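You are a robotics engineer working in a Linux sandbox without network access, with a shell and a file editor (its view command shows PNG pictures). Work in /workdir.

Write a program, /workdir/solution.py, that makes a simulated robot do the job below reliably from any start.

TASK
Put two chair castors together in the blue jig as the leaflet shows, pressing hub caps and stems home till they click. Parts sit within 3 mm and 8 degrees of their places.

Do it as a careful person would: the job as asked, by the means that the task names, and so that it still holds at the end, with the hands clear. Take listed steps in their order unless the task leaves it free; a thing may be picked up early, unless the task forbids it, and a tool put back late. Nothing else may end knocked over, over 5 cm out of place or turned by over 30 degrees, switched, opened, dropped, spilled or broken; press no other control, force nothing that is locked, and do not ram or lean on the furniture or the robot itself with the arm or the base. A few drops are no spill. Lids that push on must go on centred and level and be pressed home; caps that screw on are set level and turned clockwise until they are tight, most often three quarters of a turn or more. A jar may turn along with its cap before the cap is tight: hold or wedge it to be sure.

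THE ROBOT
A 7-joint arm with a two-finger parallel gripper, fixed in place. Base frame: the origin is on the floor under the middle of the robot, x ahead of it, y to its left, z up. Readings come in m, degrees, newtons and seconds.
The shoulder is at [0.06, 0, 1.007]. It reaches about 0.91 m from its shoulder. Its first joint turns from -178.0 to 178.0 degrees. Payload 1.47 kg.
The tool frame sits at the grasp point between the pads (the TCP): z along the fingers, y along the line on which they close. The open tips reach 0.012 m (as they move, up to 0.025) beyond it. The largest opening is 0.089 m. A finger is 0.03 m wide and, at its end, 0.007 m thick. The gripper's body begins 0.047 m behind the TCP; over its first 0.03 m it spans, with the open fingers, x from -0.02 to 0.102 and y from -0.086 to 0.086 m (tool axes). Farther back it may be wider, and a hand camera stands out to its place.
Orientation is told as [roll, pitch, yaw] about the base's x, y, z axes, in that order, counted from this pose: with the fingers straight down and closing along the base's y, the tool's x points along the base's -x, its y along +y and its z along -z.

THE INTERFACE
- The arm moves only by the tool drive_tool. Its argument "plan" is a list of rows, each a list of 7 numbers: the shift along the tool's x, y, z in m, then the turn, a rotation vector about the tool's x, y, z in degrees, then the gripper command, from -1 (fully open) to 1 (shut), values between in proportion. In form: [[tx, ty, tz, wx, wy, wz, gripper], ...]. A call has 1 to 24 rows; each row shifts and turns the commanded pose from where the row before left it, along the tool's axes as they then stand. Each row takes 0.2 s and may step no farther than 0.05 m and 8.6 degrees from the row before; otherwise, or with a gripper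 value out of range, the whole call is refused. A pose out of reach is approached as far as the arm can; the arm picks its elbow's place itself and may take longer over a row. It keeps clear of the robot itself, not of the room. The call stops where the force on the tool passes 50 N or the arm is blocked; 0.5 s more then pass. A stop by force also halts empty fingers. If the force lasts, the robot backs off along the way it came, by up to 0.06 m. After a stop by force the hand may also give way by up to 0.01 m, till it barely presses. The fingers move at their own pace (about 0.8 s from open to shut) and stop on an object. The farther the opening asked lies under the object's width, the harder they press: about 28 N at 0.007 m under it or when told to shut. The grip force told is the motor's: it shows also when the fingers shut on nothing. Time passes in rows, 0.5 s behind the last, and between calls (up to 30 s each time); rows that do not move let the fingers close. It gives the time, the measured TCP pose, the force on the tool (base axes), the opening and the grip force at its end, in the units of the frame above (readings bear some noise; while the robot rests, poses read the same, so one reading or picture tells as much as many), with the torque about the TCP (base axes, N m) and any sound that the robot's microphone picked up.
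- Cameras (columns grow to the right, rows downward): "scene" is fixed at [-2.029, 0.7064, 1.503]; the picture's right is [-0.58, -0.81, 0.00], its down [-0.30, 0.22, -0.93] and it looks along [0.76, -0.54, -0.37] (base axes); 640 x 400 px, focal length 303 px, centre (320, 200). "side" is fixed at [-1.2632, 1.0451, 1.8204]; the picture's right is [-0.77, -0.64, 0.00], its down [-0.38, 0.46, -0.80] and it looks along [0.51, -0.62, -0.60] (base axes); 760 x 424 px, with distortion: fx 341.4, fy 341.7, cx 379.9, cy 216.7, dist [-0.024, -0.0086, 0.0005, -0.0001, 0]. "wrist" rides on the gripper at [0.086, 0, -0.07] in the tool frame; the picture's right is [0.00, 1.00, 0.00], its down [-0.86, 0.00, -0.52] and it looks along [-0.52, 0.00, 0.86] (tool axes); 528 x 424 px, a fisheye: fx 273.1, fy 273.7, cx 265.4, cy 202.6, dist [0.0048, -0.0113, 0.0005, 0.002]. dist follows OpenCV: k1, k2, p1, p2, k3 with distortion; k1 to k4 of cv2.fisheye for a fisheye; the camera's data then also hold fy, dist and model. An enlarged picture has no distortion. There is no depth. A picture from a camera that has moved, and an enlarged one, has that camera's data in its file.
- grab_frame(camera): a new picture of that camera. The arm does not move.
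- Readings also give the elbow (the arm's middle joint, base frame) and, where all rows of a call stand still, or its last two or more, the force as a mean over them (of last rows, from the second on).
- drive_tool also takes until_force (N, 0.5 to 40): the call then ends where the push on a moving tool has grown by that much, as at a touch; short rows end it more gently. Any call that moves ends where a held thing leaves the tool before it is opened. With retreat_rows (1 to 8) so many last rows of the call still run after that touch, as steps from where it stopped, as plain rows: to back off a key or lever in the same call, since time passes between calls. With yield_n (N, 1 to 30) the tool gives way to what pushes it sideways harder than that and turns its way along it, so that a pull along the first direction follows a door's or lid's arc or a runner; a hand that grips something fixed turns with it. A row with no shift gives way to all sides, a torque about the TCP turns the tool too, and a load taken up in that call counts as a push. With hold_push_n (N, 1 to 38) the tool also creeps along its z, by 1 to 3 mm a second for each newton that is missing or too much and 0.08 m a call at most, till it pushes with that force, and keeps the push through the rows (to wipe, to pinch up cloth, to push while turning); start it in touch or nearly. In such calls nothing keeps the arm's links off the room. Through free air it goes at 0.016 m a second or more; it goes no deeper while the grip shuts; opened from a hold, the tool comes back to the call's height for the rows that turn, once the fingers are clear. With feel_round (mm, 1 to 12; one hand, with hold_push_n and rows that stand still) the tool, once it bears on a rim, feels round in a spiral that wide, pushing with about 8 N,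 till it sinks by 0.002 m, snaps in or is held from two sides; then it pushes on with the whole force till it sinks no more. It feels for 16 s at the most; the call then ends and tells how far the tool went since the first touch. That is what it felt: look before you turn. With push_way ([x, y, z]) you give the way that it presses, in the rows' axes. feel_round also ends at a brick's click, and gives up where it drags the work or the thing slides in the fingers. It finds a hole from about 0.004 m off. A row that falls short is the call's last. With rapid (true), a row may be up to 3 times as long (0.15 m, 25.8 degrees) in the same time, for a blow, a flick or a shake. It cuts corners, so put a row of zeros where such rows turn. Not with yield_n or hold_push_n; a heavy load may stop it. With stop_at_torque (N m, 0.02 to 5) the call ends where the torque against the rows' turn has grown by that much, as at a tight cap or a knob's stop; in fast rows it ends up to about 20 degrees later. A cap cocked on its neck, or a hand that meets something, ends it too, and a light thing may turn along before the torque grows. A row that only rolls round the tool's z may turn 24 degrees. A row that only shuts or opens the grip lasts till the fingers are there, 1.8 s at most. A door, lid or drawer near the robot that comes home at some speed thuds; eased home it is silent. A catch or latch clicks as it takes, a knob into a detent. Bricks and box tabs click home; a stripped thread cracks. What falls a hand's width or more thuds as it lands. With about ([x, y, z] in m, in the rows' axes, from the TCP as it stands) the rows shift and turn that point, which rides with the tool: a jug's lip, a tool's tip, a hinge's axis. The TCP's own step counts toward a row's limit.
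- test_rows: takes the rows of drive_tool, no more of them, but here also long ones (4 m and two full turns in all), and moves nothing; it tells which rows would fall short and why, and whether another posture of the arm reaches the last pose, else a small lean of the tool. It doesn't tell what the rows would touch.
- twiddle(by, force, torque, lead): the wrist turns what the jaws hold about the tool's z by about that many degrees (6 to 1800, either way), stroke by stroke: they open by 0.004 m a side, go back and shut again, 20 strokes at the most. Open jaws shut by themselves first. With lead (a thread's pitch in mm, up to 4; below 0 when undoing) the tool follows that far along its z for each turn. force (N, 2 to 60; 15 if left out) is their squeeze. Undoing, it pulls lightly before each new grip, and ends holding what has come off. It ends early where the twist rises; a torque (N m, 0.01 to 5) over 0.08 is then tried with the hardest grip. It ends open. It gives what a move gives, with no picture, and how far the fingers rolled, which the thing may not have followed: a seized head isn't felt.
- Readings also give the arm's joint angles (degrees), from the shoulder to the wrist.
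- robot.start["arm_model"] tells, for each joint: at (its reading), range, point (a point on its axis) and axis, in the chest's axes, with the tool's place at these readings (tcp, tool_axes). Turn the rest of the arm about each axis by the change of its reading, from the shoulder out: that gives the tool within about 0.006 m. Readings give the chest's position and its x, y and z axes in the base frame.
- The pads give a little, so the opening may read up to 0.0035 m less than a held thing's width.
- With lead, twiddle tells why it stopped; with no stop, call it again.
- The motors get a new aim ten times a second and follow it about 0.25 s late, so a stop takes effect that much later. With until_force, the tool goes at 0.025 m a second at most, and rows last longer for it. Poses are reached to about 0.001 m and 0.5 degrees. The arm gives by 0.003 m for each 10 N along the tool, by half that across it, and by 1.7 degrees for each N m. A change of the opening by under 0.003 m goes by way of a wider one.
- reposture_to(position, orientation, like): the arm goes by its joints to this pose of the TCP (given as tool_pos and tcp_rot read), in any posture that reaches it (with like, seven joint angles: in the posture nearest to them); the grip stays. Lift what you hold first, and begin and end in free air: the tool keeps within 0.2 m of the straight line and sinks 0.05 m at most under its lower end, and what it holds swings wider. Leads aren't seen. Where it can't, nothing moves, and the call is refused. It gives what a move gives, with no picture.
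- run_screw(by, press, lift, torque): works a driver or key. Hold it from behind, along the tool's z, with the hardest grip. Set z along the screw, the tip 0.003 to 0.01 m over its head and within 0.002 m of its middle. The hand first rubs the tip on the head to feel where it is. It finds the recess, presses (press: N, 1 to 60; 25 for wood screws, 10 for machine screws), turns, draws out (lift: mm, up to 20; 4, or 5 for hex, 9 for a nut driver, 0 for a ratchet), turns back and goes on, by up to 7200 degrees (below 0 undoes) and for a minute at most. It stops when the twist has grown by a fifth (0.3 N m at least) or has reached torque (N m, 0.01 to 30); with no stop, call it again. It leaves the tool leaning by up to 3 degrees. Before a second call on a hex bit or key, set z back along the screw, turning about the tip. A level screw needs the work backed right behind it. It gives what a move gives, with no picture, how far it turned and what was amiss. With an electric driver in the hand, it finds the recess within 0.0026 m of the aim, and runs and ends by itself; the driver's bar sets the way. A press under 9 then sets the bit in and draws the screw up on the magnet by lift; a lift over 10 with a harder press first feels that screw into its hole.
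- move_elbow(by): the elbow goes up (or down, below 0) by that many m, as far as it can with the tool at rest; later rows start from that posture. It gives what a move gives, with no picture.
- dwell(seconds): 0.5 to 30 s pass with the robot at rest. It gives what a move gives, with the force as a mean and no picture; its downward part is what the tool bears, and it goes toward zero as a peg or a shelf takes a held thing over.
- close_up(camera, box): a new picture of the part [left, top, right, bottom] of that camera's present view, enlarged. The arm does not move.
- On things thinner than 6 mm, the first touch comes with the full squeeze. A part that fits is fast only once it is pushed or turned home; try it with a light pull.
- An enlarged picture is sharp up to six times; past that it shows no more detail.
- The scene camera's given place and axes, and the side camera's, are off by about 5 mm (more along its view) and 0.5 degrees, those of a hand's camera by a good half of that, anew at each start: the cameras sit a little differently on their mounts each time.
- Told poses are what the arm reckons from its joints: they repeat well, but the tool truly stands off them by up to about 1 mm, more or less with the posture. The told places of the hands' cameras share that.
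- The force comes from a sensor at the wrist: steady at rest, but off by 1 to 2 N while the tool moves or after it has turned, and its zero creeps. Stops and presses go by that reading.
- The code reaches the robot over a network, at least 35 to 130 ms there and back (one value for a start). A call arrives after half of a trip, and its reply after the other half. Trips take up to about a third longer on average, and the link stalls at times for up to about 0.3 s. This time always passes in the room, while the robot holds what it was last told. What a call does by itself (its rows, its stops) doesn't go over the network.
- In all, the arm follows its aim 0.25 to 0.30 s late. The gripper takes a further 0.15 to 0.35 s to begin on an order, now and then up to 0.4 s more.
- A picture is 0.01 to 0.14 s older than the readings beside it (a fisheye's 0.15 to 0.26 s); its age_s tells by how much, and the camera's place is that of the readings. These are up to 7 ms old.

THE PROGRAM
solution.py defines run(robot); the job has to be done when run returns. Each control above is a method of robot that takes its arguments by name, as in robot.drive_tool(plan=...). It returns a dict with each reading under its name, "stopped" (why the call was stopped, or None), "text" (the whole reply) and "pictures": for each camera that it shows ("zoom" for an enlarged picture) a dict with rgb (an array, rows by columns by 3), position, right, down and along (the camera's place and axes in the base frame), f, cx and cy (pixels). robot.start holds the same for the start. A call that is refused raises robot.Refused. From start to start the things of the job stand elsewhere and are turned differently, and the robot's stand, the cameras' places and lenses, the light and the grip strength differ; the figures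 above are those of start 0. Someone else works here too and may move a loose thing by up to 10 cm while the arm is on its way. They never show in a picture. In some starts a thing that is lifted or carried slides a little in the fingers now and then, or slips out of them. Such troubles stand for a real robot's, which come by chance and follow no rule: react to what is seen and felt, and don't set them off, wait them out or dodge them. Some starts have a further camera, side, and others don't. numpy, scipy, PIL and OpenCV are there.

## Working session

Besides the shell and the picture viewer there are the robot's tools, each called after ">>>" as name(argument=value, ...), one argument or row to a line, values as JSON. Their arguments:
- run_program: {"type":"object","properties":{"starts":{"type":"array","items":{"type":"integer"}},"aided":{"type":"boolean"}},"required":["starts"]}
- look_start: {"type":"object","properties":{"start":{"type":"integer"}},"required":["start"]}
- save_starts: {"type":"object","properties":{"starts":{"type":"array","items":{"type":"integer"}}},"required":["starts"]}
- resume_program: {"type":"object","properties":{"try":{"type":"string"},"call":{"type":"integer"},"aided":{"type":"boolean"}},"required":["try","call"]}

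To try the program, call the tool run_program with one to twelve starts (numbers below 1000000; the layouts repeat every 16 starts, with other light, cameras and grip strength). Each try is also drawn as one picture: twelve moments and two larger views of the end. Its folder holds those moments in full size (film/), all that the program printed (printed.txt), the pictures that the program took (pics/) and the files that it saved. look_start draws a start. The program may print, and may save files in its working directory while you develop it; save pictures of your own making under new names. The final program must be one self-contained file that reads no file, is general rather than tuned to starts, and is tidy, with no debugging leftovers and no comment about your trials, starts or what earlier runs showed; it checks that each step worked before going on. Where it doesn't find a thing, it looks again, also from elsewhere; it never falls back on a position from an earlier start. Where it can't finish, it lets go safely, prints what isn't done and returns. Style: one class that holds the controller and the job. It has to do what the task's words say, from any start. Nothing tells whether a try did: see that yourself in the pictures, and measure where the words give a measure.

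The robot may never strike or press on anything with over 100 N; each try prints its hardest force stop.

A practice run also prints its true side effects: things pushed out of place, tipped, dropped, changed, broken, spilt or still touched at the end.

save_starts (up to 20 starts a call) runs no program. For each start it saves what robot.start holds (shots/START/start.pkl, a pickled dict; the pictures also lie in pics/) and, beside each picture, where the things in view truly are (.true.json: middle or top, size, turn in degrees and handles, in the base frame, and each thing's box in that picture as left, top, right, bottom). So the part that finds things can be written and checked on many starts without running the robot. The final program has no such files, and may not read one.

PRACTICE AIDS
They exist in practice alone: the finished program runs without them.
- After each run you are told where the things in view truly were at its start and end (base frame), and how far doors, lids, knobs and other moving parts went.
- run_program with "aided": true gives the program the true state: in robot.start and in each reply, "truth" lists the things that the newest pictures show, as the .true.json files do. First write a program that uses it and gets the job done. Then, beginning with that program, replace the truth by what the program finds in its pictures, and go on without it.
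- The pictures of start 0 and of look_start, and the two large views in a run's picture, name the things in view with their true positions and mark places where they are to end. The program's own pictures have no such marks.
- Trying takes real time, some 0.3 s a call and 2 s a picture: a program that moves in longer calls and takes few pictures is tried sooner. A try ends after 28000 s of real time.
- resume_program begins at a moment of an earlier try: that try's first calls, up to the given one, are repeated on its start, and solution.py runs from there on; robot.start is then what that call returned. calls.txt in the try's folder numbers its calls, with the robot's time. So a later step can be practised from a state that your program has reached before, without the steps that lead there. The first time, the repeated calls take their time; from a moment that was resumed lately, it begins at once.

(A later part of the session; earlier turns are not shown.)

```bash
cd /workdir && sed -n 960,1511p src/main.py
```

```text
        if kind.two_sided and pose[2, 2] < 0:
            pose = pose @ frame(kind.middle) @ spin(X, 180) @ frame(-kind.middle)
        k = kind.axes[-1]
        axis, level = pose[:3, k], [Y, Z][k - 1]
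        if abs(angle_between(axis, Z) - angle_between(level, Z)) < 3:
            axes = turn(Z * (heading(self.jig[:3, 0]) if kind.round else heading(pose[:3, 1]) - 90))
        elif len(kind.axes) == 1:
            x = unit(np.cross(axis, Z))
            axes = np.column_stack([x, axis, np.cross(x, axis)] if k == 1 else [x, np.cross(axis, x), axis])
        else:
            axes = pose[:3, :3]
        pose = frame(carry(pose, kind.middle) - axes @ kind.middle, axes)
        miss = min(self.table + kind.levels - lowest(kind, pose), key=abs)
        return frame(Z * miss * (abs(miss) < 2.5 * MM)) @ pose

    def confirm(self, part, view, reach=5 * MM):
        """Corrects where on the table a part lies, by one close picture; tells whether it is there."""
        solids, screens = part.kind.solids, self.screens()
        part.pose, quality = refine(view, solids, search(view, solids, [part.pose], reach, screens),
                                    [2, 2, 0, 0, 0, 0 if part.kind.round else 2], screens)
        return quality

    def examine(self, part):
        """Measures a part under the camera, from a second side too unless it lies as it was laid out."""
        kind, middle = part.kind, middle_of(part)
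        view, screens = self.zoom(middle, 0.055), self.screens()
        pose, quality = refine(view, kind.solids, search(view, kind.solids, [part.pose], 5 * MM, screens),
                               [4, 4, 8, 2, 2, 3], screens, (8, 6, 4, 3, 2))
        part.pose = self.settled(kind, pose)
        plain = turned(kind, part.pose, frame(axes=turn(Z * heading(part.pose[:3, 0])))) < 0.1
        if plain and np.abs(self.table + kind.levels - lowest(kind, part.pose)).min() < 1e-6 and quality > 0.6:
            return self.confirm(part, view, 2 * MM) > 0.5
        floor = max(self.table, lowest(kind, pose))
        guesses = [pose] + [other.pose for other in spot(view, kind, kind.tumbled, floor, self.grey)
                            if apart(other, part) < 0.025][:6]
        views = [view, self.look_down(middle, 0.23, 0.065, aside=75)]
        merit, pose = max((self.triangulate(kind, guess, views) for guess in guesses), key=lambda fit: fit[0])
        part.pose, part.merit = self.settled(kind, pose), merit
        return merit > (0.5 if kind.shiny else 0.6)

    def triangulate(self, kind, pose, views):
        """The merit and pose of a part fitted to two pictures, from a guess that suits the first."""
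        def fit(pose, reaches):
            terms = [(view, kind.solids, screens, lambda s: nudged(pose, s)) for view in views]
            return nudged(pose, fit_edges(terms, [3, 3, 3, 6, 6, 6], reaches)[0])

        def merit(pose):
            fits = [(view, *refine(view, kind.solids, pose, [0.5, 0.5, 0, 0, 0, 0], screens, (3, 2))) for view in views]
            shown = np.mean([(likeness(view, kind, fitted, 1.5, screens), quality) for view, fitted, quality in fits])
            buried = np.mean(distance(screens, carry(pose, kind.points)) < -2 * MM)
            return shown - 2 * buried - 0.05 * max((self.table - lowest(kind, pose)) / MM - 1.5, 0)

        ray, screens = unit(pose[:3, 3] - views[0].pose[:3, 3]), self.screens()
        aside = unit(np.cross(ray, pose[:3, 3] - views[1].pose[:3, 3]))
        pose = search(views[1], kind.solids, [pose], 0.025, screens, (ray, 0.1 * aside))
        poses = [fit(fit(pose, (12, 9, 7, 5)), (5, 4, 3, 3))]
        if (0 if kind.shiny else 0.3) < merit(poses[0]) < 0.75:
            pose = jiggle(views, kind, poses[0], screens, 1.0, 8 if kind.shiny else 4)
            poses.append(fit(jiggle(views, kind, pose, screens, 0.5), (3, 2, 2)))
        return max(((merit(pose), pose) for pose in poses), key=lambda pair: pair[0])

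    def seek(self, kind):
        """Looks for a missing part, however it may lie: first where it was laid out and among what has
        changed since the survey, then everywhere and from another side."""
        places = [middle_of(stand) for stand in self.stands if stand.kind is kind]
        seen_before = len(places) >= sum(step.kind is kind for step in self.steps)
        tiles, doubted = sorted(self.tiles, key=lambda tile: norm(tile[0] - self.last_place)), self.loose(kind)
        for aside, (point, earlier) in product((0, 40), tiles):
            view = self.look_down(point, 0.34, 0.14, aside)
            if seen_before and not aside:
                view.mask = changes(view, earlier, self.table, places)
            sightings = [part for floor in ([8] if aside else [4, 22, 45])
                         for part in spot(view, kind, kind.tumbled, self.table + floor * MM, self.grey)
                         if part.merit > (0.52 if aside else 0.43) and not self.is_fitted(view, part)]
            for _ in range(2):
                sightings = [part for part in sightings if all(apart(part, other) > 0.02 for other in doubted)]
                if not sightings:
                    break
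                part = max(sightings, key=lambda part: part.merit)
                doubted.append(SimpleNamespace(**vars(part)))
                self.overview = self.look_down(middle_of(part), 0.22, 0.12)
                if self.examine(part) and all(norm(middle_of(part) - middle_of(other)) > 8 * MM
                                              for other in self.loose(kind) + self.fitted if other.kind is kind):
                    self.parts.append(part)
                    return part
        return None

    def locate(self, kind):
        """A loose part of a kind, freshly measured, or None if the one looked for has gone."""
        part = self.seek(kind) if len(self.loose(kind)) < self.needed(kind) else None
        if part:
            return part
        if not self.loose(kind):
            raise Stuck(f"no {kind.name} could be found")
        known = max(self.loose(kind), key=lambda part: part.merit + (norm(middle_of(part) - self.last_place) < 0.06))
        self.last_place = middle_of(known)
        self.overview = self.scan(middle_of(known), 0.22, 0.12)
        for part in self.loose(kind):
            if apart(part, known) < 0.02:
                if self.examine(part):
                    return part
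                self.forget(part)
        return None

    # ------------------------------------------------------------ choosing a grip

    def obstacles(self, but=None):
        """Points on the jig, the parts and their stands."""
        return np.vstack([carry(self.jig, JIG_POINTS),
                          *[carry(part.pose, part.kind.points) for part in self.parts + self.fitted if part is not but],
                          *[carry(stand.pose, stand.kind.stand) for stand in self.stands
                            if but is None or norm(middle_of(stand) - middle_of(but)) > 8 * MM]])

    def surroundings(self, part):
        """Points on all that is round a part: from the latest picture close by, from the survey farther off."""
        points = off_colour(self.overview, self.table, self.grey)
        off_jig = distance(placed(JIG[:1], self.jig), points) > 4 * MM
        points = points[off_jig & (norm(points - middle_of(part), axis=1) < 0.08)]
        rays = points[:, None] + unit(self.overview.pose[:3, 3] - points)[:, None] * np.arange(-20, 60, 2)[:, None] * MM
        own = distance(placed(part.kind.solids, part.pose), rays).min(1) < 2 * MM
        farther = np.abs(norm(self.clutter - middle_of(part), axis=1) - 0.15) < 0.07
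        return np.vstack([self.obstacles(but=part), points[~own], self.clutter[farther]])

    def rate_hand(self, tool, gaps, obstacles):
        """How good a tool pose is for its room, its reach and an easy posture: 5 at best, below -12 if it won't do."""
        tilt = angle_between(tool[:3, 2], -Z)
        spare = min(self.spare_reach(shift(z=z) @ tool) for z in (0, 100)) / MM
        if tilt > 65 or spare < 0:
            return -99
        hand = PALM + [solid for gap in gaps for solid in fingers(gap)]
        near = carry(inv(tool), obstacles)
        near = near[(np.abs(near) < [0.12, 0.1, 0.2]).all(1)]
        close = np.abs(near[:, 0]) < 0.025
        room = np.r_[distance(hand, near[close]), distance(PALM, near[~close]) - 3 * MM].min(initial=1) / MM
        over_table = (carry(tool, corners(hand))[:, 2].min() - self.table) / MM
        yaw = self.coordinates(tool)[5]
        wound = abs(heading(tool[:3, 3] - self.shoulder) - 180 - yaw)
        bulk = carry(inv(self.jig) @ tool, corners(PALM))[:, :2]
        overhang = max(self.area[0, 0] - bulk[:, 0].min(), (bulk - self.area[1]).max()) / MM - 54
        blocked = sum(norm((tool - other)[:3, 3]) < 5 * MM and abs(tool[:3, 1] @ other[:3, 1]) > 0.93
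                      for other in self.blocked)
        return (min(room, 5) + 15 * min(room - 0.6, 0) + 15 * min(over_table - 0.6, 0) + 0.7 * min(spare - 15, 0)
                + np.interp(self.wrist_bend(tool), [-90, -40, -20, 5], [-25, -5, -5, 0])
                - 0.15 * tilt - 0.01 * abs((yaw - self.yaw + 180) % 360 - 180) - 0.5 * max(wound - 145, 0)
                - (overhang > 0) * (1.5 + 0.02 * overhang) - 8 * blocked)

    def release_pose(self, kind, tool, floor):
        """A seated tool pose, raised as far as the finger tips need to stay over a floor."""
        tips = carry(inv(self.jig) @ tool, corners(fingers(kind.width)))
        return shift(z=max(0, floor + 1 - tips[:, 2].min() / MM)) @ tool

    def is_thin(self, part):
        """Whether a part lies on the bare table with only a thin edge to be taken by."""
        return part.kind.name in ("body", "disc") and lowest(part.kind, part.pose) < self.table + 2 * MM

    def choose_grip(self, part, step, around):
        """The best way to take a part and set it on its seat, if there is one."""
        kind, best = part.kind, SimpleNamespace(merit=-np.inf)
        there = self.obstacles(but=part)
        there = there[there[:, 2] > self.jig[2, 3] + (step.floor + 0.5) * MM]
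        yaws = range(-180, 180, 15) if kind.round else (-90, 90)
        tilts = [tilt for tilt in sorted(range(-30, 31, 3), key=abs) if not step.sideways or abs(tilt) < 10]
        for tilt, (rank, grip) in product(tilts, enumerate(kind.grips)):
            cost = 3 * rank + 0.4 * abs(tilt) * self.is_thin(part)
            if best.merit > 9 - 0.15 * abs(tilt) - cost:
                continue
            ends = {yaw: self.rate_hand(self.release_pose(kind, hand_on(kind, step.pose, grip, yaw, tilt), step.floor),
                                        [kind.width, kind.width + 7], there) for yaw in yaws}
            for yaw, margin in product(yaws, (12, 6)):
                end = max(yaws, key=ends.get) if kind.round else yaw
                tool = hand_on(kind, part.pose, grip, yaw, tilt)
                merits = self.rate_hand(tool, [kind.width, kind.width + margin], around), ends[end]
                merit = sum(merits) - cost - 0.6 * (12 - margin)
                if min(merits) > -12 and merit > best.merit:
                    best = SimpleNamespace(merit=merit, kind=kind, held=inv(tool) @ part.pose, width=kind.width,
                                           opening=kind.width + margin,
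                                           end=hand_on(kind, step.pose, grip, end, tilt))
        return best if best.merit > -np.inf else None

    def free_spots(self):
        """Places on the table with the most room round them."""
        things = carry(inv(self.jig), np.vstack([self.obstacles(), self.clutter]))[:, :2]
        spots = grid(0.3, 0.02)[:, :2]
        spots = spots[((spots > self.area[0] + 0.05) & (spots < self.area[1] - [0.05, 0])).all(1)]
        room = KDTree(things).query(spots)[0]
        spots = carry(self.jig, np.column_stack([spots, np.full(len(spots), -JIG_HEIGHT * MM)]))
        far = np.maximum(norm((spots - self.shoulder)[:, :2], axis=1) - 0.55, 0)
        return spots[np.argsort(0.1 * far - room)[:6]]

    def choose_turn(self, part, step, around):
        """The best way to take a part that cannot be fitted as it lies, so as to lay it down better, if any.

        It shuns the slants at which the step's part has been let go already."""
        kind, options = part.kind, []
        tips = [(x, y) for x in range(-24, 25, 6) for y in range(-27, 52, 3)
                if np.hypot(x / 24, y / (27 if y < 0 else 51)) < 1.02] + [(0, y) for y in (-39, -33, 57, 63)]
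        leans = np.array([turn(Y * y) @ turn(X * x) @ DOWN for x, y in tips])
        strains = np.array([0.45 * max(-27 - y, y - 51, 0) for _, y in tips])
        slants = 0.4 * kind.unrest + 8 * sum(angle_between(UPS.data, up) < 10 for up in step.ups if up[2] < 0.97)
        handles = [(handle, width, yaw) for handle, width, pace in kind.handles for yaw in range(0, 360, pace)]
        for (handle, width, yaw), tilt in product(handles, range(0, 360, 8)):
            pose = part.pose @ handle @ spin(Z, yaw) @ spin(Y, tilt) @ frame(axes=DOWN)
            if pose[2, 2] > -0.55 or abs(pose[2, 1]) > 0.7:
                continue
            hand, ups = corners(PALM + fingers(width)), UPS.query(leans[:, 2] @ pose[:3, :3].T @ part.pose[:3, :3])[1]
            for across, depth in product((-11, -7, -3, 0, 3, 7, 11), (8, 5, 3, 1.5)):
                tool = pose @ shift(across, 0, depth - finger_tip(width))
                held = inv(tool) @ part.pose
                if carry(tool, hand)[:, 2].min() < self.table:
                    continue
                falls = ((carry(held, kind.middle) - hand) @ leans[:, 2].T).max(0) - kind.heights[ups]
                costs = slants[ups] + strains + np.maximum(falls / MM - 2, 0)
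                merit = -costs.min() - 20 * abs(pose[2, 1]) - 14 / depth - 0.1 * abs(across)
                options += [SimpleNamespace(merit=merit - 0.6 * (12 - margin), kind=kind, held=held, width=width,
                                            opening=width + margin, lean=leans[costs.argmin()]) for margin in (12, 6)]
        best, best_merit = None, -np.inf
        for grip in sorted(options, key=lambda grip: -grip.merit):
            if grip.merit + 5 < best_merit:
                break
            if distance(fingers(grip.width + 1), carry(grip.held, kind.points[::3])).min() < 0:
                continue
            rating = self.rate_hand(part.pose @ inv(grip.held), [grip.width, grip.opening], around)
            if rating > -60 and grip.merit + rating > best_merit:
                best, best_merit = grip, grip.merit + rating
        return best

    # ------------------------------------------------------------ handling

    def set_gap(self, gap):
        self.command = grip_command(gap)
        self.note(self.robot.drive_tool(plan=[[0.0] * 6 + [self.command]]))

    def underside(self, tool):
        """The height of the lowest point of the hand and of what it holds."""
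        hand = carry(tool, corners(PALM + fingers(18) + fingers(self.gap)))[:, 2].min()
< truncated lines 236-255 >
...loads:
            points = carry(inv(self.jig) @ tool, points)
            rises.append((sample(relief, points[:, :2] / CELL + 150) + margin * MM - points[:, 2]).max())
        return tool[2, 3] + max(rises)

    def hovering(self, tool):
        """A tool pose, raised if need be till it clears all that stands there."""
        return frame(Z * max(0, self.safe_height(tool, self.relief()) - tool[2, 3])) @ tool

    def travel(self, goal, settle=0):
        """Goes up as far as the way needs, over, and down to a pose."""
        start, end, relief = self.coordinates(self.tool), self.coordinates(goal), self.relief()
        way = np.linspace(start, end, 2 + int(norm(end[:2] - start[:2]) / 0.01 + norm(end[3:] - start[3:]) / 5))
        needed = np.maximum.accumulate([self.safe_height(tool_frame(*np.split(at, 2)), relief) for at in way])
        top, speed, height = max(needed[-1], start[2], end[2]), 0.1 if self.grip else 0.2, -np.inf
        for at, need in zip(way, np.r_[needed[1:], top]):
            if need > height:
                if height > -np.inf:
                    self.move(tool_frame(np.r_[at[:2], height], at[3:]), speed)
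                height = max(needed[needed < need + 0.015].max(), start[2])
                height = height if self.grip and height < top - 0.012 else top
                self.move(tool_frame(np.r_[at[:2], height], at[3:]), speed)
        self.move(tool_frame(np.r_[end[:2], height], end[3:]), speed)
        self.raise_elbow()
        self.move(goal, speed, settle)

    def above(self, tool):
        """A clear pose from which the fingers come down to a tool pose within their own planes."""
        up = Z - tool[2, 1] * tool[:3, 1]
        return self.hovering(frame(up / up[2] * (self.hovering(tool) - tool)[2, 3]) @ tool)

    def feel_table(self):
        """Brings the finger tips just over the table by touch, so that they get hold of a thin edge.
        Tells whether it was the table that they met."""
        self.move(shift(z=-6) @ self.tool, speed=0.005, until_force=2.5)
        met = carry(self.tool, corners(fingers(self.gap)))[:, 2].min()
        self.move(shift(z=1.2) @ self.tool, speed=0.005)
        return met < self.table + 3 * MM

    def take(self, part, grip):
        """Grips and lifts a part; tells whether that worked."""
        self.last_place = middle_of(part)
        self.command = grip_command(80)
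        self.travel(self.above(part.pose @ inv(grip.held)), settle=2)
        if self.confirm(part, self.zoom(middle_of(part), 0.055)) < 0.3:
            return False
        tool = part.pose @ inv(grip.held)
        self.set_gap(grip.opening)
        self.move(frame(unit(self.above(tool)[:3, 3] - tool[:3, 3]) * 40 * MM) @ tool, speed=0.1)
        self.move(tool, speed=0.025, until_force=5)
        low = self.is_thin(part) and carry(tool, corners(fingers(grip.width)))[:, 2].min() < self.table + 2.5 * MM
        if norm((self.tool - tool)[:3, 3]) < 4.5 * MM and (not low or self.feel_table()):
            self.set_gap(0)
            if part.kind.name == "stem" and self.gap > grip.width + 3:  # the fingers have caught its cradle
                self.set_gap(grip.opening)
                self.move(frame(-part.pose[:3, 1] * 1.6 * MM) @ self.tool, speed=0.01)
                self.set_gap(0)
        if abs(self.gap - grip.width) > 3:
            self.blocked.append(tool)
            self.set_gap(grip.opening)
            self.move(self.above(self.tool), speed=0.1)
            return False
        grip.held = frame((inv(self.tool) @ tool)[:3, 3] * [1, 0, 1]) @ grip.held
        self.grip, self.home = grip, False
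        self.forget(part)
        self.move(shift(z=12) @ self.tool, speed=0.04)
        return True

    def release(self):
        """Opens the fingers a little and draws them up, or first back if the part is to topple their way."""
        self.grip = None
        self.set_gap(self.gap + 7)
        if angle_between(self.tool[:3, 2], -Z) > 55:
            self.move(self.tool @ shift(z=-75), speed=0.05)
        self.move(self.above(self.tool), speed=0.08)

    def lay_down(self, lean=None):
        """Sets the held part down on a free place, with the tool's axes leaning as given, or as they do now."""
        grip, kind, around = self.grip, self.grip.kind, np.vstack([self.obstacles(), self.clutter])
        lean = self.tool[:3, :3] if lean is None else lean

        def tool_at(spot, yaw):
            tool = frame(axes=turn(Z * yaw) @ lean)
            tool = frame(spot - carry(tool @ grip.held, kind.middle)) @ tool
            return frame(Z * (self.table + 1 * MM - self.underside(tool))) @ tool

        def merit(tool):
            """Minds the next grip too: on the part lying flat, or still tipped, best with its top across the arm."""
            pose = tool @ grip.held
            flat = frame(pose[:3, 3], turn(Z * (heading(pose[:3, 1]) - 90)))
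            again = self.rate_hand(hand_on(kind, flat, kind.grips[-1], -90, 0), [kind.width + 12], around)
            return (self.rate_hand(tool, [grip.width, grip.opening], around) + (not kind.round) * max(again, -10)
                    - 3 * abs(pose[:2, 2] @ unit((tool[:3, 3] - self.shoulder)[:2])))

        tool = max((tool_at(spot, yaw) for spot in self.free_spots() for yaw in range(0, 360, 20)), key=merit)
        self.last_place = carry(tool @ grip.held, kind.middle)
        self.travel(self.hovering(tool))
        if not self.move(shift(z=10) @ tool, speed=0.025, until_force=4)["stopped"]:
            self.move(shift(z=-1) @ tool, speed=0.015, until_force=4)
        self.release()

    def check_hold(self):
        """Measures how the part sits in the fingers."""
        grip, kind = self.grip, self.grip.kind
        pose, screens = self.tool @ grip.held, self.screens()
        view = self.zoom(carry(pose, kind.middle), 0.05)
        pivot, slides = self.tool @ shift(z=finger_tip(self.gap) - 5), (Z, 0.3 * np.cross(Z, self.tool[:3, 1]))
        fits = []
        for swing in (0, 12, -12, 24, -24):
            guess = pivot @ spin(Y, swing) @ inv(pivot) @ pose
            guess = inv(self.tool) @ search(view, kind.solids, [guess], 0.012, screens, slides)
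            step, (quality,) = fit_edges([(view, kind.solids, screens, lambda s: self.tool @ nudged(guess, s))],
                                         [2, 0.4, 2, 0.5, 3, 1], (10, 8, 6, 4, 3, 2))
            fits.append((quality, nudged(guess, step)))
            if quality > 0.6:
                break
        quality, held = max(fits, key=lambda fit: fit[0])
        if quality > 0.4:
            grip.held = held

    def aligned(self, seat):
        """The tool pose that puts the held part on a seat."""
        grip, axes = self.grip, self.grip.end[:3, :3] @ self.grip.held[:3, :3]
        swing = Rotation.align_vectors(seat[:3, grip.kind.axes].T, axes[:, grip.kind.axes].T)[0]
        return frame(seat[:3, 3], swing.as_matrix() @ axes) @ inv(grip.held)

    def still_to_go(self, step, seat):
        """How far (mm) the held part stands out of a seat."""
        return (self.tool - self.aligned(seat))[:3, 3] @ step.out / MM

    def insert(self, step):
        """Brings the held part over its pocket or axle, or before its socket, and feels it in."""
        for aside in np.array([(0, 0), (0, 0), (2, 0), (-2, 0), (0, 2), (0, -2)]) @ step.across * MM:
            seat = frame(aside) @ step.pose
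            before = frame(step.out * (step.depth + 5) * MM) @ seat
            self.travel(self.hovering(self.aligned(before)), settle=2)
            self.check_hold()
            self.move(shift(z=8) @ self.aligned(before), speed=0.08)
            self.move(self.aligned(before), speed=0.02, until_force=5)
            goal = self.aligned(seat)
            if not step.sideways:
                goal = self.release_pose(step.kind, goal, step.floor)
            touched = self.move(goal, speed=0.01, until_force=6)["stopped"]
            if touched and not step.sideways and not self.home and self.still_to_go(step, seat) > step.depth - 6:
                self.check_hold()
            astray = norm(step.across @ (self.tool - goal)[:3, 3]) > 4 * MM
            if self.home or not astray and self.still_to_go(step, seat) < step.depth - min(4, 0.55 * step.depth):
                if step.sideways:
                    self.press(-step.out)
                return True
            self.move(frame(step.out * 8 * MM) @ self.tool, speed=0.03)
        return False

    def press(self, way):
        """Presses on from a pose in touch until the part clicks, or stands a firm push."""
        idle = self.force_along(way)
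        for _ in range(5):
            if self.home:
                break
            self.move(frame(way * 3 * MM) @ self.tool, speed=0.01, until_force=30)
            self.home |= idle - self.force_along(way) > 30 or bool(self.reply["stopped"])

    def force_along(self, way):
        return np.array(self.reply["wrist_force"]) @ way

    def press_home(self, step, proud):
        """Presses on a cap's top or a stem's tail with the shut finger tips."""
        def pose(tilt):
            point, across = (shift(y=-28, z=-7), -15) if step.sideways else (shift(z=12), 12 * bool(tilt))
            hand = spin(Z, -90) @ spin(Y, tilt) @ frame(axes=DOWN) @ shift(across, 0, -finger_tip(0))
            return step.pose @ point @ hand

        tool = pose(next((tilt for tilt in (0, 6, 12) if self.spare_reach(shift(z=60) @ pose(tilt)) > 0.01), 18))
        self.set_gap(0)
        self.travel(frame(step.out * (proud + 12) * MM) @ tool)
        self.move(tool, speed=0.01, until_force=5)
        self.press(-step.out)
        self.move(frame(step.out * 5 * MM) @ self.tool, speed=0.03)

    def proud(self, step):
        """How far (mm) a step's part stands out of its seat, or None if it is not seen there from either side."""
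        kind = step.kind
        for aside in (0, 50):
            view, screens = self.look_down(middle_of(step), 0.19, 0.055, aside), self.screens(but=step)
            for out in range(0, step.depth, 2) if step.clicks else [0]:
                guess = frame(step.out * out * MM) @ step.pose
                pose, quality = refine(view, kind.solids, guess, [2, 2, 2, 1, 1, 2], screens, (10, 8, 6, 4, 3, 2))
                merit = (quality + likeness(view, kind, pose, 1.5, screens)) / 2
                if merit > 0.55 and norm((pose - guess)[:3, 3]) < 3 * MM and turned(kind, pose, guess) < 5:
                    return (pose - step.pose)[:3, 3] @ step.out / MM
        return None

    def finish(self, step):
        """Presses a cap or stem home if it has not clicked yet; tells whether a step's part is then in place."""
        for _ in range(3):
            proud = self.proud(step)
            if proud is None or self.home or not step.clicks:
                return proud is not None and proud < 3
            self.press_home(step, proud)
        raise Stuck(f"the {step.kind.name} would not click home")

    # ------------------------------------------------------------ the job

    def prepare(self):
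        self.find_jig()
        self.calibrate()
        self.grey = np.median(log_colour(self.wide_view(), 1.0)[HAND_PATCH], axis=(0, 1))
        self.last_place = self.jig[:3, 3]
        self.steps = [make_step(self.jig, station, *row) for row in LEAFLET for station in range(len(STATIONS))]
        self.survey()

    def try_step(self, step):
        """One try at a step; tells whether its part is then in place."""
        part = self.locate(step.kind)
        if part is None:
            return False
        if norm(middle_of(part) - middle_of(step)) < 3 * MM and turned(step.kind, part.pose, step.pose) < 5:
            self.forget(part)
            return self.home or not step.clicks or self.finish(step)
        around = self.surroundings(part)
        grip = self.choose_grip(part, step, around)
        if grip is None:
            grip = self.choose_turn(part, step, around)
            if grip is None:
                part.merit = -1
            elif self.take(part, grip):
                step.ups.append(grip.lean[2] @ grip.held[:3, :3])
                self.lay_down(grip.lean)
            return False
        if not self.take(part, grip):
            return False
        if not self.insert(step):
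            self.lay_down()
            return False
        self.release()
        return self.finish(step)

    def recover(self):
        """After a slip: sets down what still hangs in the fingers, and checks what the jig now holds."""
        grip, self.grip = self.grip, None
        self.last_place = carry(self.tool @ grip.held, grip.kind.middle)
        self.note(self.robot.dwell(seconds=1.0))
        if self.gap > 2.5:
            self.grip, grip.width = grip, 0
            self.lay_down()
        for station in range(len(STATIONS)):
            done, due = ([step for step in steps if step.station == station] for steps in (self.fitted, self.due))
            if not due or norm((self.last_place - middle_of(due[0]))[:2]) > 0.1:
                continue
            self.home = False
            if due[0].kind is grip.kind and self.finish(due[0]):
                due[0].done = True
            elif len(done) == 1:
                done[0].done = self.proud(done[0]) is not None

    def advance(self, step):
        """Has one more go at a step, and deals with a slip on the way."""
        step.tries += 1
        if step.tries > MOST_TRIES:
            raise Stuck(f"the {step.kind.name} could not be fitted")
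        try:
            step.done = self.try_step(step)
        except Dropped:
            self.recover()

    def stand_clear(self):
        """Sets down whatever is held, opens the fingers and lifts the hand away."""
        with suppress(Dropped):
            if self.grip:
                self.lay_down()
        self.grip = None
        self.move(shift(z=40) @ self.hovering(self.tool), speed=0.1)
        self.set_gap(OPEN)

    def work(self):
        """Does the job, and tells what is not done. A castor that is stuck doesn't hold up the other."""
        try:
            self.prepare()
        except (Stuck, self.robot.Refused) as trouble:
            print(f"Not done: neither castor is put together, as {trouble}.")
            return
        while self.due:
            step = self.due[0]
            try:
                self.advance(step)
            except (Stuck, self.robot.Refused) as trouble:
                self.troubles[step.station] = trouble
                self.stand_clear()
        self.stand_clear()
        for station, trouble in self.troubles.items():
            lacking = ", ".join(step.kind.name for step in self.steps if step.station == station and not step.done)
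            print(f"Not done: castor {station + 1} still lacks {lacking}, as {trouble}.")
        if not self.troubles:
            print("Both castors are put together, with caps and stems clicked home.")


def run(robot):
    CastorJob(robot).work()
```

```bash
cd /workdir && sed -n 672,696p src/main.py; sed -n 1192,1220p src/main.py; cat src/x_dev.py | head -150
```

```text
class CastorJob:
    """Drives the arm, keeps track of the table, and works through the leaflet for both castors."""

    def __init__(self, robot):
        self.robot = robot
        self.command = grip_command(OPEN)  # what the gripper was last told
        self.grip = None  # how the part in the fingers is held
        self.home = False  # whether that part has clicked home
        self.jig = self.table = self.yaw = self.grey = None
        self.steps, self.troubles = [], {}  # troubles: why a station was given up
        self.parts = []  # the loose parts that are known
        self.stands = []  # the parts as first seen, which tell where their pegs and rests are
        self.tiles = []  # the points of the survey, each with its picture
        self.blocked = []  # tool poses at which a grip failed
        self.clutter = np.empty((0, 3))  # points on the other things between the parts
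        self.area = np.array([[-0.3, -0.2], [0.3, 0.06]])  # corners of the parts' area, in the jig's frame
        self.overview = self.last_place = None  # the latest picture round a part, and where one last was
        self.note(robot.start)
        self.lens = robot.start["pictures"]["wrist"]
        told = np.column_stack([self.lens[k] for k in ("right", "down", "along")])
        self.mount = inv(self.tool) @ frame(self.lens["position"], Rotation.from_matrix(told).as_matrix())
        model = robot.start["arm_model"]
        joints, hand_axis = np.array(model["point"]), np.array(model["axis"][6])
        chest = frame(robot.start["chest position"], np.array(robot.start["chest axes"]).T)
        self.shoulder = carry(chest, joints[1])
    def underside(self, tool):
        """The height of the lowest point of the hand and of what it holds."""
        hand = carry(tool, corners(PALM + fingers(18) + fingers(self.gap)))[:, 2].min()
        return min(hand, lowest(self.grip.kind, tool @ self.grip.held)) if self.grip else hand

    def relief(self):
        """A map of how high things stand round the jig, in its frame and widened by a margin.
        Beyond the area where the parts were laid out, anything may be tall."""
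        x, y = np.meshgrid(*[np.arange(-150, 151) * CELL] * 2)
        beside = (x < self.area[0, 0] - 0.06) | (x > self.area[1, 0] + 0.06)
        beyond = np.maximum(0.16 * beside, np.clip(2 * (y - self.area[1, 1] - 0.055), 0, 0.27))
        points, heights = carry(inv(self.jig), np.vstack([self.obstacles(), self.clutter])), np.full(x.shape, -1.0)
        cells = np.clip(np.round(points[:, :2] / CELL).astype(int) + 150, 0, 300)
        np.maximum.at(heights, (cells[:, 1], cells[:, 0]), points[:, 2])
        heights = cv2.dilate(heights, cv2.getStructuringElement(cv2.MORPH_ELLIPSE, (7, 7)))
        return np.float32(np.maximum(heights, beyond - JIG_HEIGHT * MM))

    def safe_height(self, tool, relief):
        """The lowest that the TCP may pass at a pose. A held part is carried low, lest it fall far."""
        hand = np.vstack([PALM_POINTS, outline_points(fingers(self.gap) + fingers(44.4 * (1 - self.command)), 8)])
        loads = [(hand, 7)] + ([(carry(self.grip.held, self.grip.kind.points), 12)] if self.grip else [])
        rises = [] if self.grip else [self.table + 0.088 - self.underside(tool)]
        for points, margin in loads:
            points = carry(inv(self.jig) @ tool, points)
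            rises.append((sample(relief, points[:, :2] / CELL + 150) + margin * MM - points[:, 2]).max())
        return tool[2, 3] + max(rises)

    def hovering(self, tool):
        """A tool pose, raised if need be till it clears all that stands there."""


import pickle, time, traceback
np.set_printoptions(precision=1,suppress=True,linewidth=200)
_log=open('log.txt','w')
def log(*a): print(*a,file=_log,flush=True)
class Spy:
    def __init__(s,robot):
        s.robot=robot; s.start=robot.start; s.Refused=robot.Refused; s.n=0; s.f=open('spy.txt','w')
    def __getattr__(s,name):
        def call(**k):
            try: r=getattr(s.robot,name)(**k)
            except s.Refused as e: log('      ! refused',name,str(e)[:150]); raise
            s.n+=1
            if 'tool_pos' in r:
                opt={a:b for a,b in k.items() if a in('until_force',)}; short=name=='drive_tool' and any('reach' in q for q in r)
                print(s.n,name,len(k.get('plan',[])),opt,'t',r['t'],r['tool_pos'],r['tcp_rot'],'F',r['wrist_force'],'gap',r['finger_gap'],'J',r['joint angles'],'SHORT'*short,r.get('heard',''),(r['stopped'] or '')[:70],file=s.f,flush=True)
                if r.get('heard','snap')!='snap' or (r['stopped'] and not opt) or short: log('      !',s.n,(r['stopped'] or '')[:70],r.get('heard',''),'SHORT'*short)
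            return r
        return call
_refine,_likeness=refine,likeness; LAST={}
def refine(*a,**k): LAST['refine']=r=_refine(*a,**k); return r
def likeness(*a,**k): LAST['like']=r=_likeness(*a,**k); return r
_fit=fit_edges
def fit_edges(*a,**k): r=_fit(*a,**k); LAST.setdefault('fits',[]).append(r[1]); LAST['fits']=LAST['fits'][-9:]; return r
class Dev(CastorJob):
    kept=[]; DROP=0; views=None
    def rel(s,p): return carry(inv(s.jig),p)/MM
    def keep(s,tag,view,kind,pose):
        v=SimpleNamespace(**vars(view)); v.maps={}
        s.kept.append((tag,v,kind.name,pose,s.tool,s.gap,s.robot.n))
    def zoom(s,*a): s.seen=super().zoom(*a); return s.seen
    def survey(s):
        super().survey(); log('survey',' '.join(sorted('%s%.2f'%(p.kind.name[0],p.merit) for p in s.parts)),s.area.ravel()/MM)
        for _,v in s.tiles: s.keep('look',v,KINDS['cap'],np.eye(4))
    def look_down(s,point,dist,radius,aside=0):
        v=super().look_down(point,dist,radius,aside)
        if dist>0.3 and s.stands: s.keep('seek',v,KINDS['cap'],np.eye(4))
        return v
    def seek(s,kind):
        t=s.reply['t']; r=super().seek(kind); log('   seek',kind.name,'found' if r else 'NONE','%.0fs'%(s.reply['t']-t)); return r
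    def confirm(s,part,view,*a):
        q=super().confirm(part,view,*a); log('   confirm',part.kind.name,s.rel(part.pose[:3,3]),'q %.2f'%q); s.keep('confirm',view,part.kind,part.pose); return q
    def triangulate(s,kind,pose,views): s.views=views; return super().triangulate(kind,pose,views)
    def examine(s,part):
        s.views=None; m=part.merit; r=super().examine(part)
        if s.views:
            log('   examine',part.kind.name,s.rel(part.pose[:3,3]),'merit %.2f>%.2f tilt %.0f low %.1f'%(m,part.merit,angle_between(part.pose[:3,part.kind.axes[-1]],Z),(lowest(part.kind,part.pose)-s.table)/MM))
            for v in s.views: s.keep('examine',v,part.kind,part.pose)
        return r
    def choose_grip(s,part,step,around):
        g=super().choose_grip(part,step,around); log('   grip',g and '%.1f tilt %.0f open %d'%(g.merit,angle_between((part.pose@inv(g.held))[:3,2],-Z),g.opening-g.width)); return g
    def choose_turn(s,part,step,around):
        g=super().choose_turn(part,step,around); log('   turn',g and '%.1f tilt %.0f lay %.0f up %s'%(g.merit,angle_between((part.pose@inv(g.held))[:3,2],-Z),angle_between(g.lean[:,2],-Z),np.round(g.lean[2]@g.held[:3,:3]*100))); return g
    def take(s,part,grip):
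        r=super().take(part,grip); log('   take',r,'gap %.1f'%s.gap); s.z0=s.tool[2,3]-0.012; return r
    def lay_down(s,*a):
        super().lay_down(*a); log('   laid down',s.rel(s.last_place))
    def check_hold(s):
        h=s.grip.held; LAST['fits']=[]; super().check_hold(); g=s.grip.held
        log('   hold',(g-h)[:3,3]/MM,rotation_vector(g[:3,:3]@h[:3,:3].T),'q %.2f gap %.1f'%(max(f[0] for f in LAST['fits']),s.gap)); s.keep('hold',s.seen,s.grip.kind,s.tool@g)
    def still_to_go(s,step,seat):
        r=super().still_to_go(step,seat); log('   left %.1f of %d'%(r,step.depth),s.reply['wrist_force']); return r
    def press(s,way):
        super().press(way); log('   press',s.reply['wrist_force'],s.home,s.reply.get('heard'))
    def proud(s,step):
        r=super().proud(step); pose,q=LAST['refine']; log('   proud',r if r is None else '%.1f'%r,(inv(step.pose)@pose)[:3,3]/MM,'m %.2f'%((q+LAST['like'])/2)); s.keep('inspect',s.seen,step.kind,pose); return r
    def advance(s,step):
        log(step.kind.name,step.tries+1,'t=%.0f'%s.reply['t'],'call',s.robot.n)
        s.states.append((s.robot.n,s.jig,s.mount,s.grey,[(p.kind.name,p.pose,p.merit) for p in s.parts],[(p.kind.name,p.pose) for p in s.fitted]))
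        return super().advance(step)
    def insert(s,step):
        if not hasattr(step,'tested') and s.rng.random()<s.DROP.get(step.kind.name,0):
            step.tested=True; g=s.grip; segs=[]; t0=s.tool
            def rec(goal,speed=0.2,settle=0,**k): segs.append((goal,speed))
            s.move=rec; s.travel(s.hovering(s.aligned(frame(step.out*(step.depth+5)*MM)@step.pose))); del s.move
            P=[t0]+[q for q,_ in segs]; L=np.array([norm((a-b)[:3,3]) for a,b in zip(P,P[1:])]); share=s.rng.uniform(0,1)**1.5*1.05; d=min(share,0.999)*L.sum()
            for (q,sp),l in zip(segs,L):
                if d>l: s.move(q,sp); d-=l; continue
                a,b=s.coordinates(s.tool),s.coordinates(q); at=lambda f: tool_frame(*np.split(a+np.clip(f,0,1)*(b-a),2))
                s.move(at((d-0.03)/l),sp); s.grip=None; s.command=grip_command(s.gap+6); s.move(at((d+0.05)/l),sp,settle=2); break
            log('   test drop %.2f'%share,[round(float(q[2,3]-t0[2,3])*1000+12) for q,_ in segs]); s.grip=g; s.faked=True; raise Dropped
        step.tested=True
        return super().insert(step)
    def recover(s):
        log('   DROPPED' if not getattr(s,'faked',False) else '   at',s.rel(s.tool[:3,3]),'gap %.1f'%s.gap)
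        if getattr(s,'faked',False):
            g,s.grip=s.grip,None; s.set_gap(0); s.grip=g; s.faked=False
        super().recover()
def run(robot):
    j=Dev(Spy(robot)); j.states=[]; t=time.time(); j.rng=np.random.default_rng(int(robot.start['pictures']['wrist']['rgb'].sum())+SEED); j.DROP=DROP if isinstance(DROP,dict) else dict.fromkeys(KINDS,DROP)
    try: j.work(); print([st.tries for st in j.steps])
    except Exception as e: log(traceback.format_exc()); print('CRASHED',repr(e),[st.tries for st in j.steps])
    import resource; log('real %.0f cpu %.0f rss %.0f'%(time.time()-t,time.process_time(),resource.getrusage(0).ru_maxrss/1024))
    pickle.dump(dict(kept=j.kept,states=j.states),open('log.pkl','wb'))
```

```bash
cd /workdir && ls runs | tail -12; grep -n -E "^(74[5-9]|75[0-9]|76[0-2]) " runs/037_start245/spy.txt | cut -c1-420; echo; grep -E "^(32[0-9]|33[0-9]) " runs/037_start241/spy.txt | cut -c1-420
```

```text
030_start226
031_start226
032_start226
033_start226
034_start231
035_start231
036_start234
037_start240
037_start241
037_start243
037_start245
037_start252
611:745 drive_tool 8 {'until_force': 6} t 1459.3 [0.2961, 0.635, 0.821] [-0.3, 0.2, -134.8] F [-0.6, -0.8, 3.3] gap 0.0216 J [72.8, 50.7, -5.3, 66.3, 4.8, 63.0, 22.0]   
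612:746 drive_tool 1 {} t 1460.5 [0.2964, 0.6351, 0.8188] [-0.1, -0.2, -134.8] F [-0.2, 0.1, 0.2] gap 0.0288 J [72.7, 51.4, -5.3, 65.2, 4.8, 63.8, 22.0]   
613:747 drive_tool 4 {} t 1461.9 [0.2962, 0.6348, 0.8431] [-0.1, -0.2, -134.8] F [0.1, 0.0, 0.0] gap 0.0288 J [72.6, 49.8, -5.2, 64.0, 4.5, 66.6, 22.2]   
614:748 drive_tool 4 {} t 1464.0 [0.2963, 0.635, 0.9161] [-0.2, 0.0, -134.7] F [0.1, 0.1, -0.1] gap 0.0887 J [72.2, 47.1, -5.0, 56.7, 3.9, 76.3, 22.6]   
615:749 drive_tool 4 {} t 1465.4 [0.2648, 0.604, 0.9157] [0.1, 0.2, -135.2] F [-0.1, 0.3, 0.0] gap 0.0887 J [77.1, 36.0, -8.2, 75.4, 4.9, 68.8, 23.8]   
616:750 drive_tool 4 {} t 1466.8 [0.266, 0.6041, 0.9173] [0.1, 0.2, -135.2] F [0.1, 0.1, -0.2] gap 0.0887 J [76.9, 36.0, -8.2, 75.1, 4.9, 69.0, 23.7]   
617:752 drive_tool 1 {} t 1469.1 [0.2659, 0.6041, 0.9172] [0.1, 0.2, -135.2] F [0.0, 0.1, -0.1] gap 0.0 J [76.9, 36.0, -8.2, 75.1, 4.9, 69.0, 23.7]   
618:753 drive_tool 4 {} t 1470.5 [0.2955, 0.6329, 0.9166] [0.1, 0.2, -135.2] F [-0.2, -0.2, 0.1] gap 0.0 J [73.8, 46.4, -7.7, 57.9, 5.6, 75.9, 22.4]   
619:754 drive_tool 4 {} t 1471.8 [0.2952, 0.6345, 0.8425] [0.1, 0.2, -135.2] F [0.0, 0.0, 0.1] gap 0.0 J [73.9, 49.4, -6.9, 65.0, 5.5, 65.9, 22.3]   
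620:755 drive_tool 9 {'until_force': 5} t 1474.2 [0.2955, 0.6351, 0.8311] [0.1, 0.2, -135.2] F [0.0, -0.4, 2.0] gap 0.0 J [73.8, 50.2, -6.8, 65.4, 5.6, 64.5, 22.3]  snap 
621:756 drive_tool 1 {} t 1475.0 [0.2955, 0.6348, 0.835] [0.1, 0.2, -135.2] F [0.1, 0.2, -0.1] gap 0.0 J [73.8, 49.9, -6.8, 65.3, 5.5, 65.0, 22.3]   
622:757 drive_tool 5 {} t 1476.6 [0.2956, 0.6348, 0.9166] [0.2, 0.0, -135.2] F [-0.2, -0.3, -0.2] gap 0.0887 J [73.1, 47.3, -6.4, 56.3, 4.6, 76.8, 22.9]   
623:758 drive_tool 4 {} t 1477.9 [0.2654, 0.6034, 0.9157] [0.3, 0.0, -135.1] F [0.4, -0.1, -0.3] gap 0.0887 J [75.8, 36.2, -6.5, 75.0, 3.8, 69.2, 24.3]   
624:759 drive_tool 4 {} t 1479.3 [0.2656, 0.6036, 0.9168] [-0.4, 0.2, -135.2] F [0.2, 0.1, 0.0] gap 0.0887 J [75.5, 35.7, -6.3, 75.7, 4.2, 68.5, 24.0]   
625:761 drive_tool 5 {} t 1481.1 [0.283, 0.6954, 0.9167] [-6.8, 13.3, -135.9] F [-0.4, 0.0, 0.1] gap 0.0887 J [75.4, 45.1, -5.2, 64.4, 4.3, 55.7, 25.4]   
626:762 drive_tool 7 {} t 1483.0 [0.284, 0.6945, 0.8689] [-6.8, 13.3, -135.9] F [-0.2, 0.0, 0.3] gap 0.0887 J [76.9, 47.4, -7.4, 68.7, 6.8, 49.3, 23.9]   

320 drive_tool 1 {} t 574.5 [0.5529, 0.2447, 0.844] [0.2, 0.3, -136.6] F [-0.1, 0.1, -0.3] gap 0.0648 J [39.9, 23.8, -14.9, 107.7, 7.8, 49.2, -22.2]   
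321 drive_tool 4 {} t 576.0 [0.552, 0.2448, 0.8091] [0.0, -0.3, -136.2] F [0.3, 0.0, -0.2] gap 0.0648 J [39.1, 27.4, -13.8, 108.4, 8.7, 45.4, -23.2]   
322 drive_tool 11 {'until_force': 5} t 578.8 [0.5515, 0.2444, 0.7692] [0.1, 0.1, -136.1] F [-0.1, -0.4, 0.1] gap 0.0648 J [38.1, 31.5, -12.5, 109.7, 10.0, 39.6, -24.2]   
323 drive_tool 1 {} t 580.5 [0.552, 0.2447, 0.7692] [0.1, 0.1, -136.1] F [0.0, -0.4, 0.1] gap 0.0532 J [38.1, 31.6, -12.5, 109.6, 10.0, 39.7, -24.2]   
324 drive_tool 4 {} t 582.0 [0.5517, 0.2445, 0.7806] [0.1, 0.1, -136.1] F [0.1, 0.0, -0.3] gap 0.0532 J [38.3, 30.2, -12.7, 109.6, 9.5, 41.0, -23.8]   
325 drive_tool 1 {} t 583.0 [0.5512, 0.2445, 0.7951] [0.1, 0.1, -136.1] F [-0.2, -0.3, -0.5] gap 0.0532 J [38.5, 28.5, -13.0, 109.5, 8.9, 42.8, -23.4]   
326 drive_tool 8 {} t 585.3 [0.5171, 0.3034, 0.7956] [0.3, 0.2, -135.6] F [1.7, -1.2, 2.2] gap 0.0596 J [44.1, 28.2, -11.3, 109.6, 7.5, 42.6, -15.8]   
327 drive_tool 1 {} t 586.9 [0.5173, 0.3018, 0.7953] [0.4, 0.0, -135.5] F [1.3, -3.4, 0.9] gap 0.0044 J [44.0, 28.3, -11.4, 109.6, 7.3, 42.7, -15.8]   
328 dwell 0 {} t 588.5 [0.5173, 0.3018, 0.7953] [0.4, 0.0, -135.5] F [1.4, -3.0, 1.2] gap 0.0044 J [44.0, 28.3, -11.3, 109.6, 7.3, 42.7, -15.8]   
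329 drive_tool 5 {} t 590.9 [0.4931, 0.3269, 0.8133] [1.9, 0.4, -136.1] F [8.4, -16.6, 28.4] gap 0.008 J [50.5, 25.5, -13.9, 111.1, 5.9, 43.7, -10.2]   
330 drive_tool 1 {} t 592.0 [0.4734, 0.3458, 0.8172] [-0.8, 0.8, -135.0] F [4.3, -1.2, 19.6] gap 0.0084 J [50.5, 24.1, -11.6, 112.0, 8.1, 43.8, -11.0]   
331 drive_tool 18 {} t 593.5 [0.4249, 0.3732, 0.7985] [-1.1, -1.4, -134.5] F [-1.2, 0.5, -0.6] gap 0.0 J [54.3, 24.4, -9.5, 114.5, 7.3, 43.0, -5.3]   stopped in row 5: the held thing left the tool; the commanded pose is 
332 drive_tool 16 {} t 595.9 [0.3672, 0.4262, 0.7894] [1.6, -0.8, -137.6] F [1.4, -3.6, 1.1] gap 0.0 J [62.6, 25.8, -8.3, 114.2, 3.4, 41.4, 10.0]   stopped in row 9: the force on the tool passed its limit at 66 N (the 
333 drive_tool 24 {'until_force': 4} t 597.1 [0.3676, 0.4264, 0.789] [1.4, -0.7, -137.6] F [1.0, -1.3, 0.0] gap 0.0 J [62.4, 25.8, -8.2, 114.2, 3.5, 41.3, 9.9]   stopped in row 3: the force on the tool changed by as much as was aske
334 drive_tool 1 {} t 598.5 [0.3681, 0.4281, 0.7902] [1.4, -0.7, -137.6] F [0.0, 0.3, 0.4] gap 0.008 J [62.4, 25.9, -8.2, 113.8, 3.5, 41.5, 9.9]   
335 drive_tool 6 {} t 600.4 [0.3674, 0.4284, 0.8438] [1.4, -0.7, -137.6] F [-0.2, 0.0, 0.0] gap 0.008 J [62.5, 20.2, -8.3, 112.2, 2.2, 48.7, 10.8]   
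336 drive_tool 6 {} t 602.4 [0.3673, 0.4284, 0.9895] [1.3, -1.0, -137.6] F [0.5, 0.0, -0.5] gap 0.0888 J [61.5, 11.3, -7.5, 99.1, 0.5, 70.9, 11.7]   
337 drive_tool 9 {} t 604.9 [0.1932, 0.6303, 0.9888] [-2.2, 4.2, -135.3] F [0.2, -0.1, 0.0] gap 0.0888 J [78.7, 31.3, -0.8, 71.7, 0.0, 72.3, 33.3]   
338 drive_tool 4 {} t 606.3 [0.1935, 0.6302, 0.9902] [-2.8, 4.3, -135.3] F [0.1, -0.2, 0.0] gap 0.0888 J [78.6, 30.8, -0.7, 72.3, 0.3, 71.7, 33.1]   
```

```bash
cd /workdir && grep -n -A14 "^cap" runs/037_start245/log.txt | cut -c1-150 | tail -60; echo; echo "--- unexpected stops"; grep -H "^      !" runs/0[2-3]*/log.txt | grep -v -E "thud|held thing left" | cut -c1-170 | tail -30
```

```text
148:cap 1 t=1197 call 608
149-   confirm cap [296.3 -32.1 -16. ] q 0.98
150-   grip 9.1 tilt 0 open 12
151-   confirm cap [296.4 -32.  -16. ] q 0.90
152-   take True gap 22.0
153-   test drop 0.87 [39, 39, 63, 63, 81, 81, 81]
154-   at [-61.3   8.7  90.6] gap 28.1
155-   proud None [-0.2 -0.3  6.3] m 0.10
156:cap 2 t=1238 call 636
157-   examine cap [-11.2   4.8  12.1] merit 0.83>0.85 tilt 179 low 16.0
158-   seek cap found 16s
159-   grip None
160-   turn -72.2 tilt 12 lay 63 up [ 84. -48. -26.]
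161-   confirm cap [-10.7   4.8  12.1] q 0.85
162-   take True gap 22.0
163-      ! 667   SHORT
164-   laid down [ 240. -160.   -1.]
165:cap 3 t=1325 call 668
166-      ! 669   SHORT
167-   examine cap [ 232.6 -152.2   -4.9] merit 0.84>0.91 tilt 90 low 0.0
168-   seek cap found 33s
169-   grip None
170-   turn -12.7 tilt 18 lay 51 up [ -0. -36.  93.]
171-   confirm cap [ 232.5 -152.    -4.9] q 0.94
172-   take True gap 22.0
173-   laid down [ 240.  -120.    -2.3]
174:cap 4 t=1397 call 705
175-   examine cap [ 237.7 -118.7  -16. ] merit 0.80>0.93 tilt 0 low 0.0
176-   seek cap found 30s
177-   grip 10.0 tilt 0 open 12
178-   confirm cap [ 237.5 -118.9  -16. ] q 0.93
179-   take True gap 21.6
180-   hold [-0.9  0.   0.2] [ 0.  -0.3  0. ] q 0.92 gap 21.6
181-   left 1.1 of 7 [-0.6, -0.8, 3.3]
182-   proud 1.5 [-0.   0.2  1.5] m 0.89
183-   press [0.0, -0.4, 2.0] True snap
184-   proud 1.6 [-0.1  0.3  1.6] m 0.90
185:cap 1 t=1479 call 760
186-   confirm cap [-137.9  112.9  -16. ] q 0.89
187-   grip 0.4 tilt 24 open 12
188-   confirm cap [-138.   112.9  -16. ] q 0.96
189-   take True gap 22.0
190-   hold [-0.4  0.   0.1] [0.  0.3 0. ] q 0.81 gap 22.0
191-   left 1.2 of 7 [0.2, -0.2, 2.1]
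192-   proud 1.3 [-0.5  0.4  1.3] m 0.91
193-   press [0.1, -1.2, 5.2] True snap
194-   proud 0.7 [-0.3  0.5  0.7] m 0.91
195-stem 1 t=1533 call 799
196-   confirm stem [-105.3 -159.6   12. ] q 0.80
197-   grip 10.0 tilt 0 open 12
198-   confirm stem [-105.5 -159.7   12. ] q 0.83
199-   take True gap 10.8

--- unexpected stops
runs/028_start231/log.txt:      ! 226   SHORT
runs/028_start231/log.txt:      ! 229   SHORT
runs/028_start231/log.txt:      ! 230   SHORT
runs/028_start231/log.txt:      ! 231   SHORT
runs/028_start231/log.txt:      ! 232   SHORT
runs/028_start231/log.txt:      ! 234   SHORT
runs/028_start231/log.txt:      ! 242   SHORT
runs/028_start231/log.txt:      ! 243   SHORT
runs/028_start231/log.txt:      ! 244   SHORT
runs/028_start231/log.txt:      ! 245   SHORT
runs/028_start231/log.txt:      ! 248   SHORT
runs/028_start231/log.txt:      ! 249   SHORT
runs/028_start231/log.txt:      ! 250   SHORT
runs/028_start231/log.txt:      ! 251   SHORT
runs/028_start231/log.txt:      ! 253   SHORT
runs/028_start231/log.txt:      ! 261   SHORT
runs/028_start231/log.txt:      ! 262   SHORT
runs/028_start231/log.txt:      ! 263   SHORT
runs/028_start231/log.txt:      ! 264   SHORT
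runs/028_start231/log.txt:      ! 267   SHORT
runs/028_start231/log.txt:      ! 268   SHORT
runs/028_start231/log.txt:      ! 269   SHORT
runs/028_start231/log.txt:      ! 270   SHORT
runs/028_start231/log.txt:      ! 272   SHORT
runs/037_start241/log.txt:      ! 283   SHORT
runs/037_start241/log.txt:      ! 332 stopped in row 9: the force on the tool passed its limit at 66 N (the   
runs/037_start243/log.txt:      ! 480   SHORT
runs/037_start243/log.txt:      ! 481   SHORT
runs/037_start245/log.txt:      ! 667   SHORT
runs/037_start245/log.txt:      ! 669   SHORT
```

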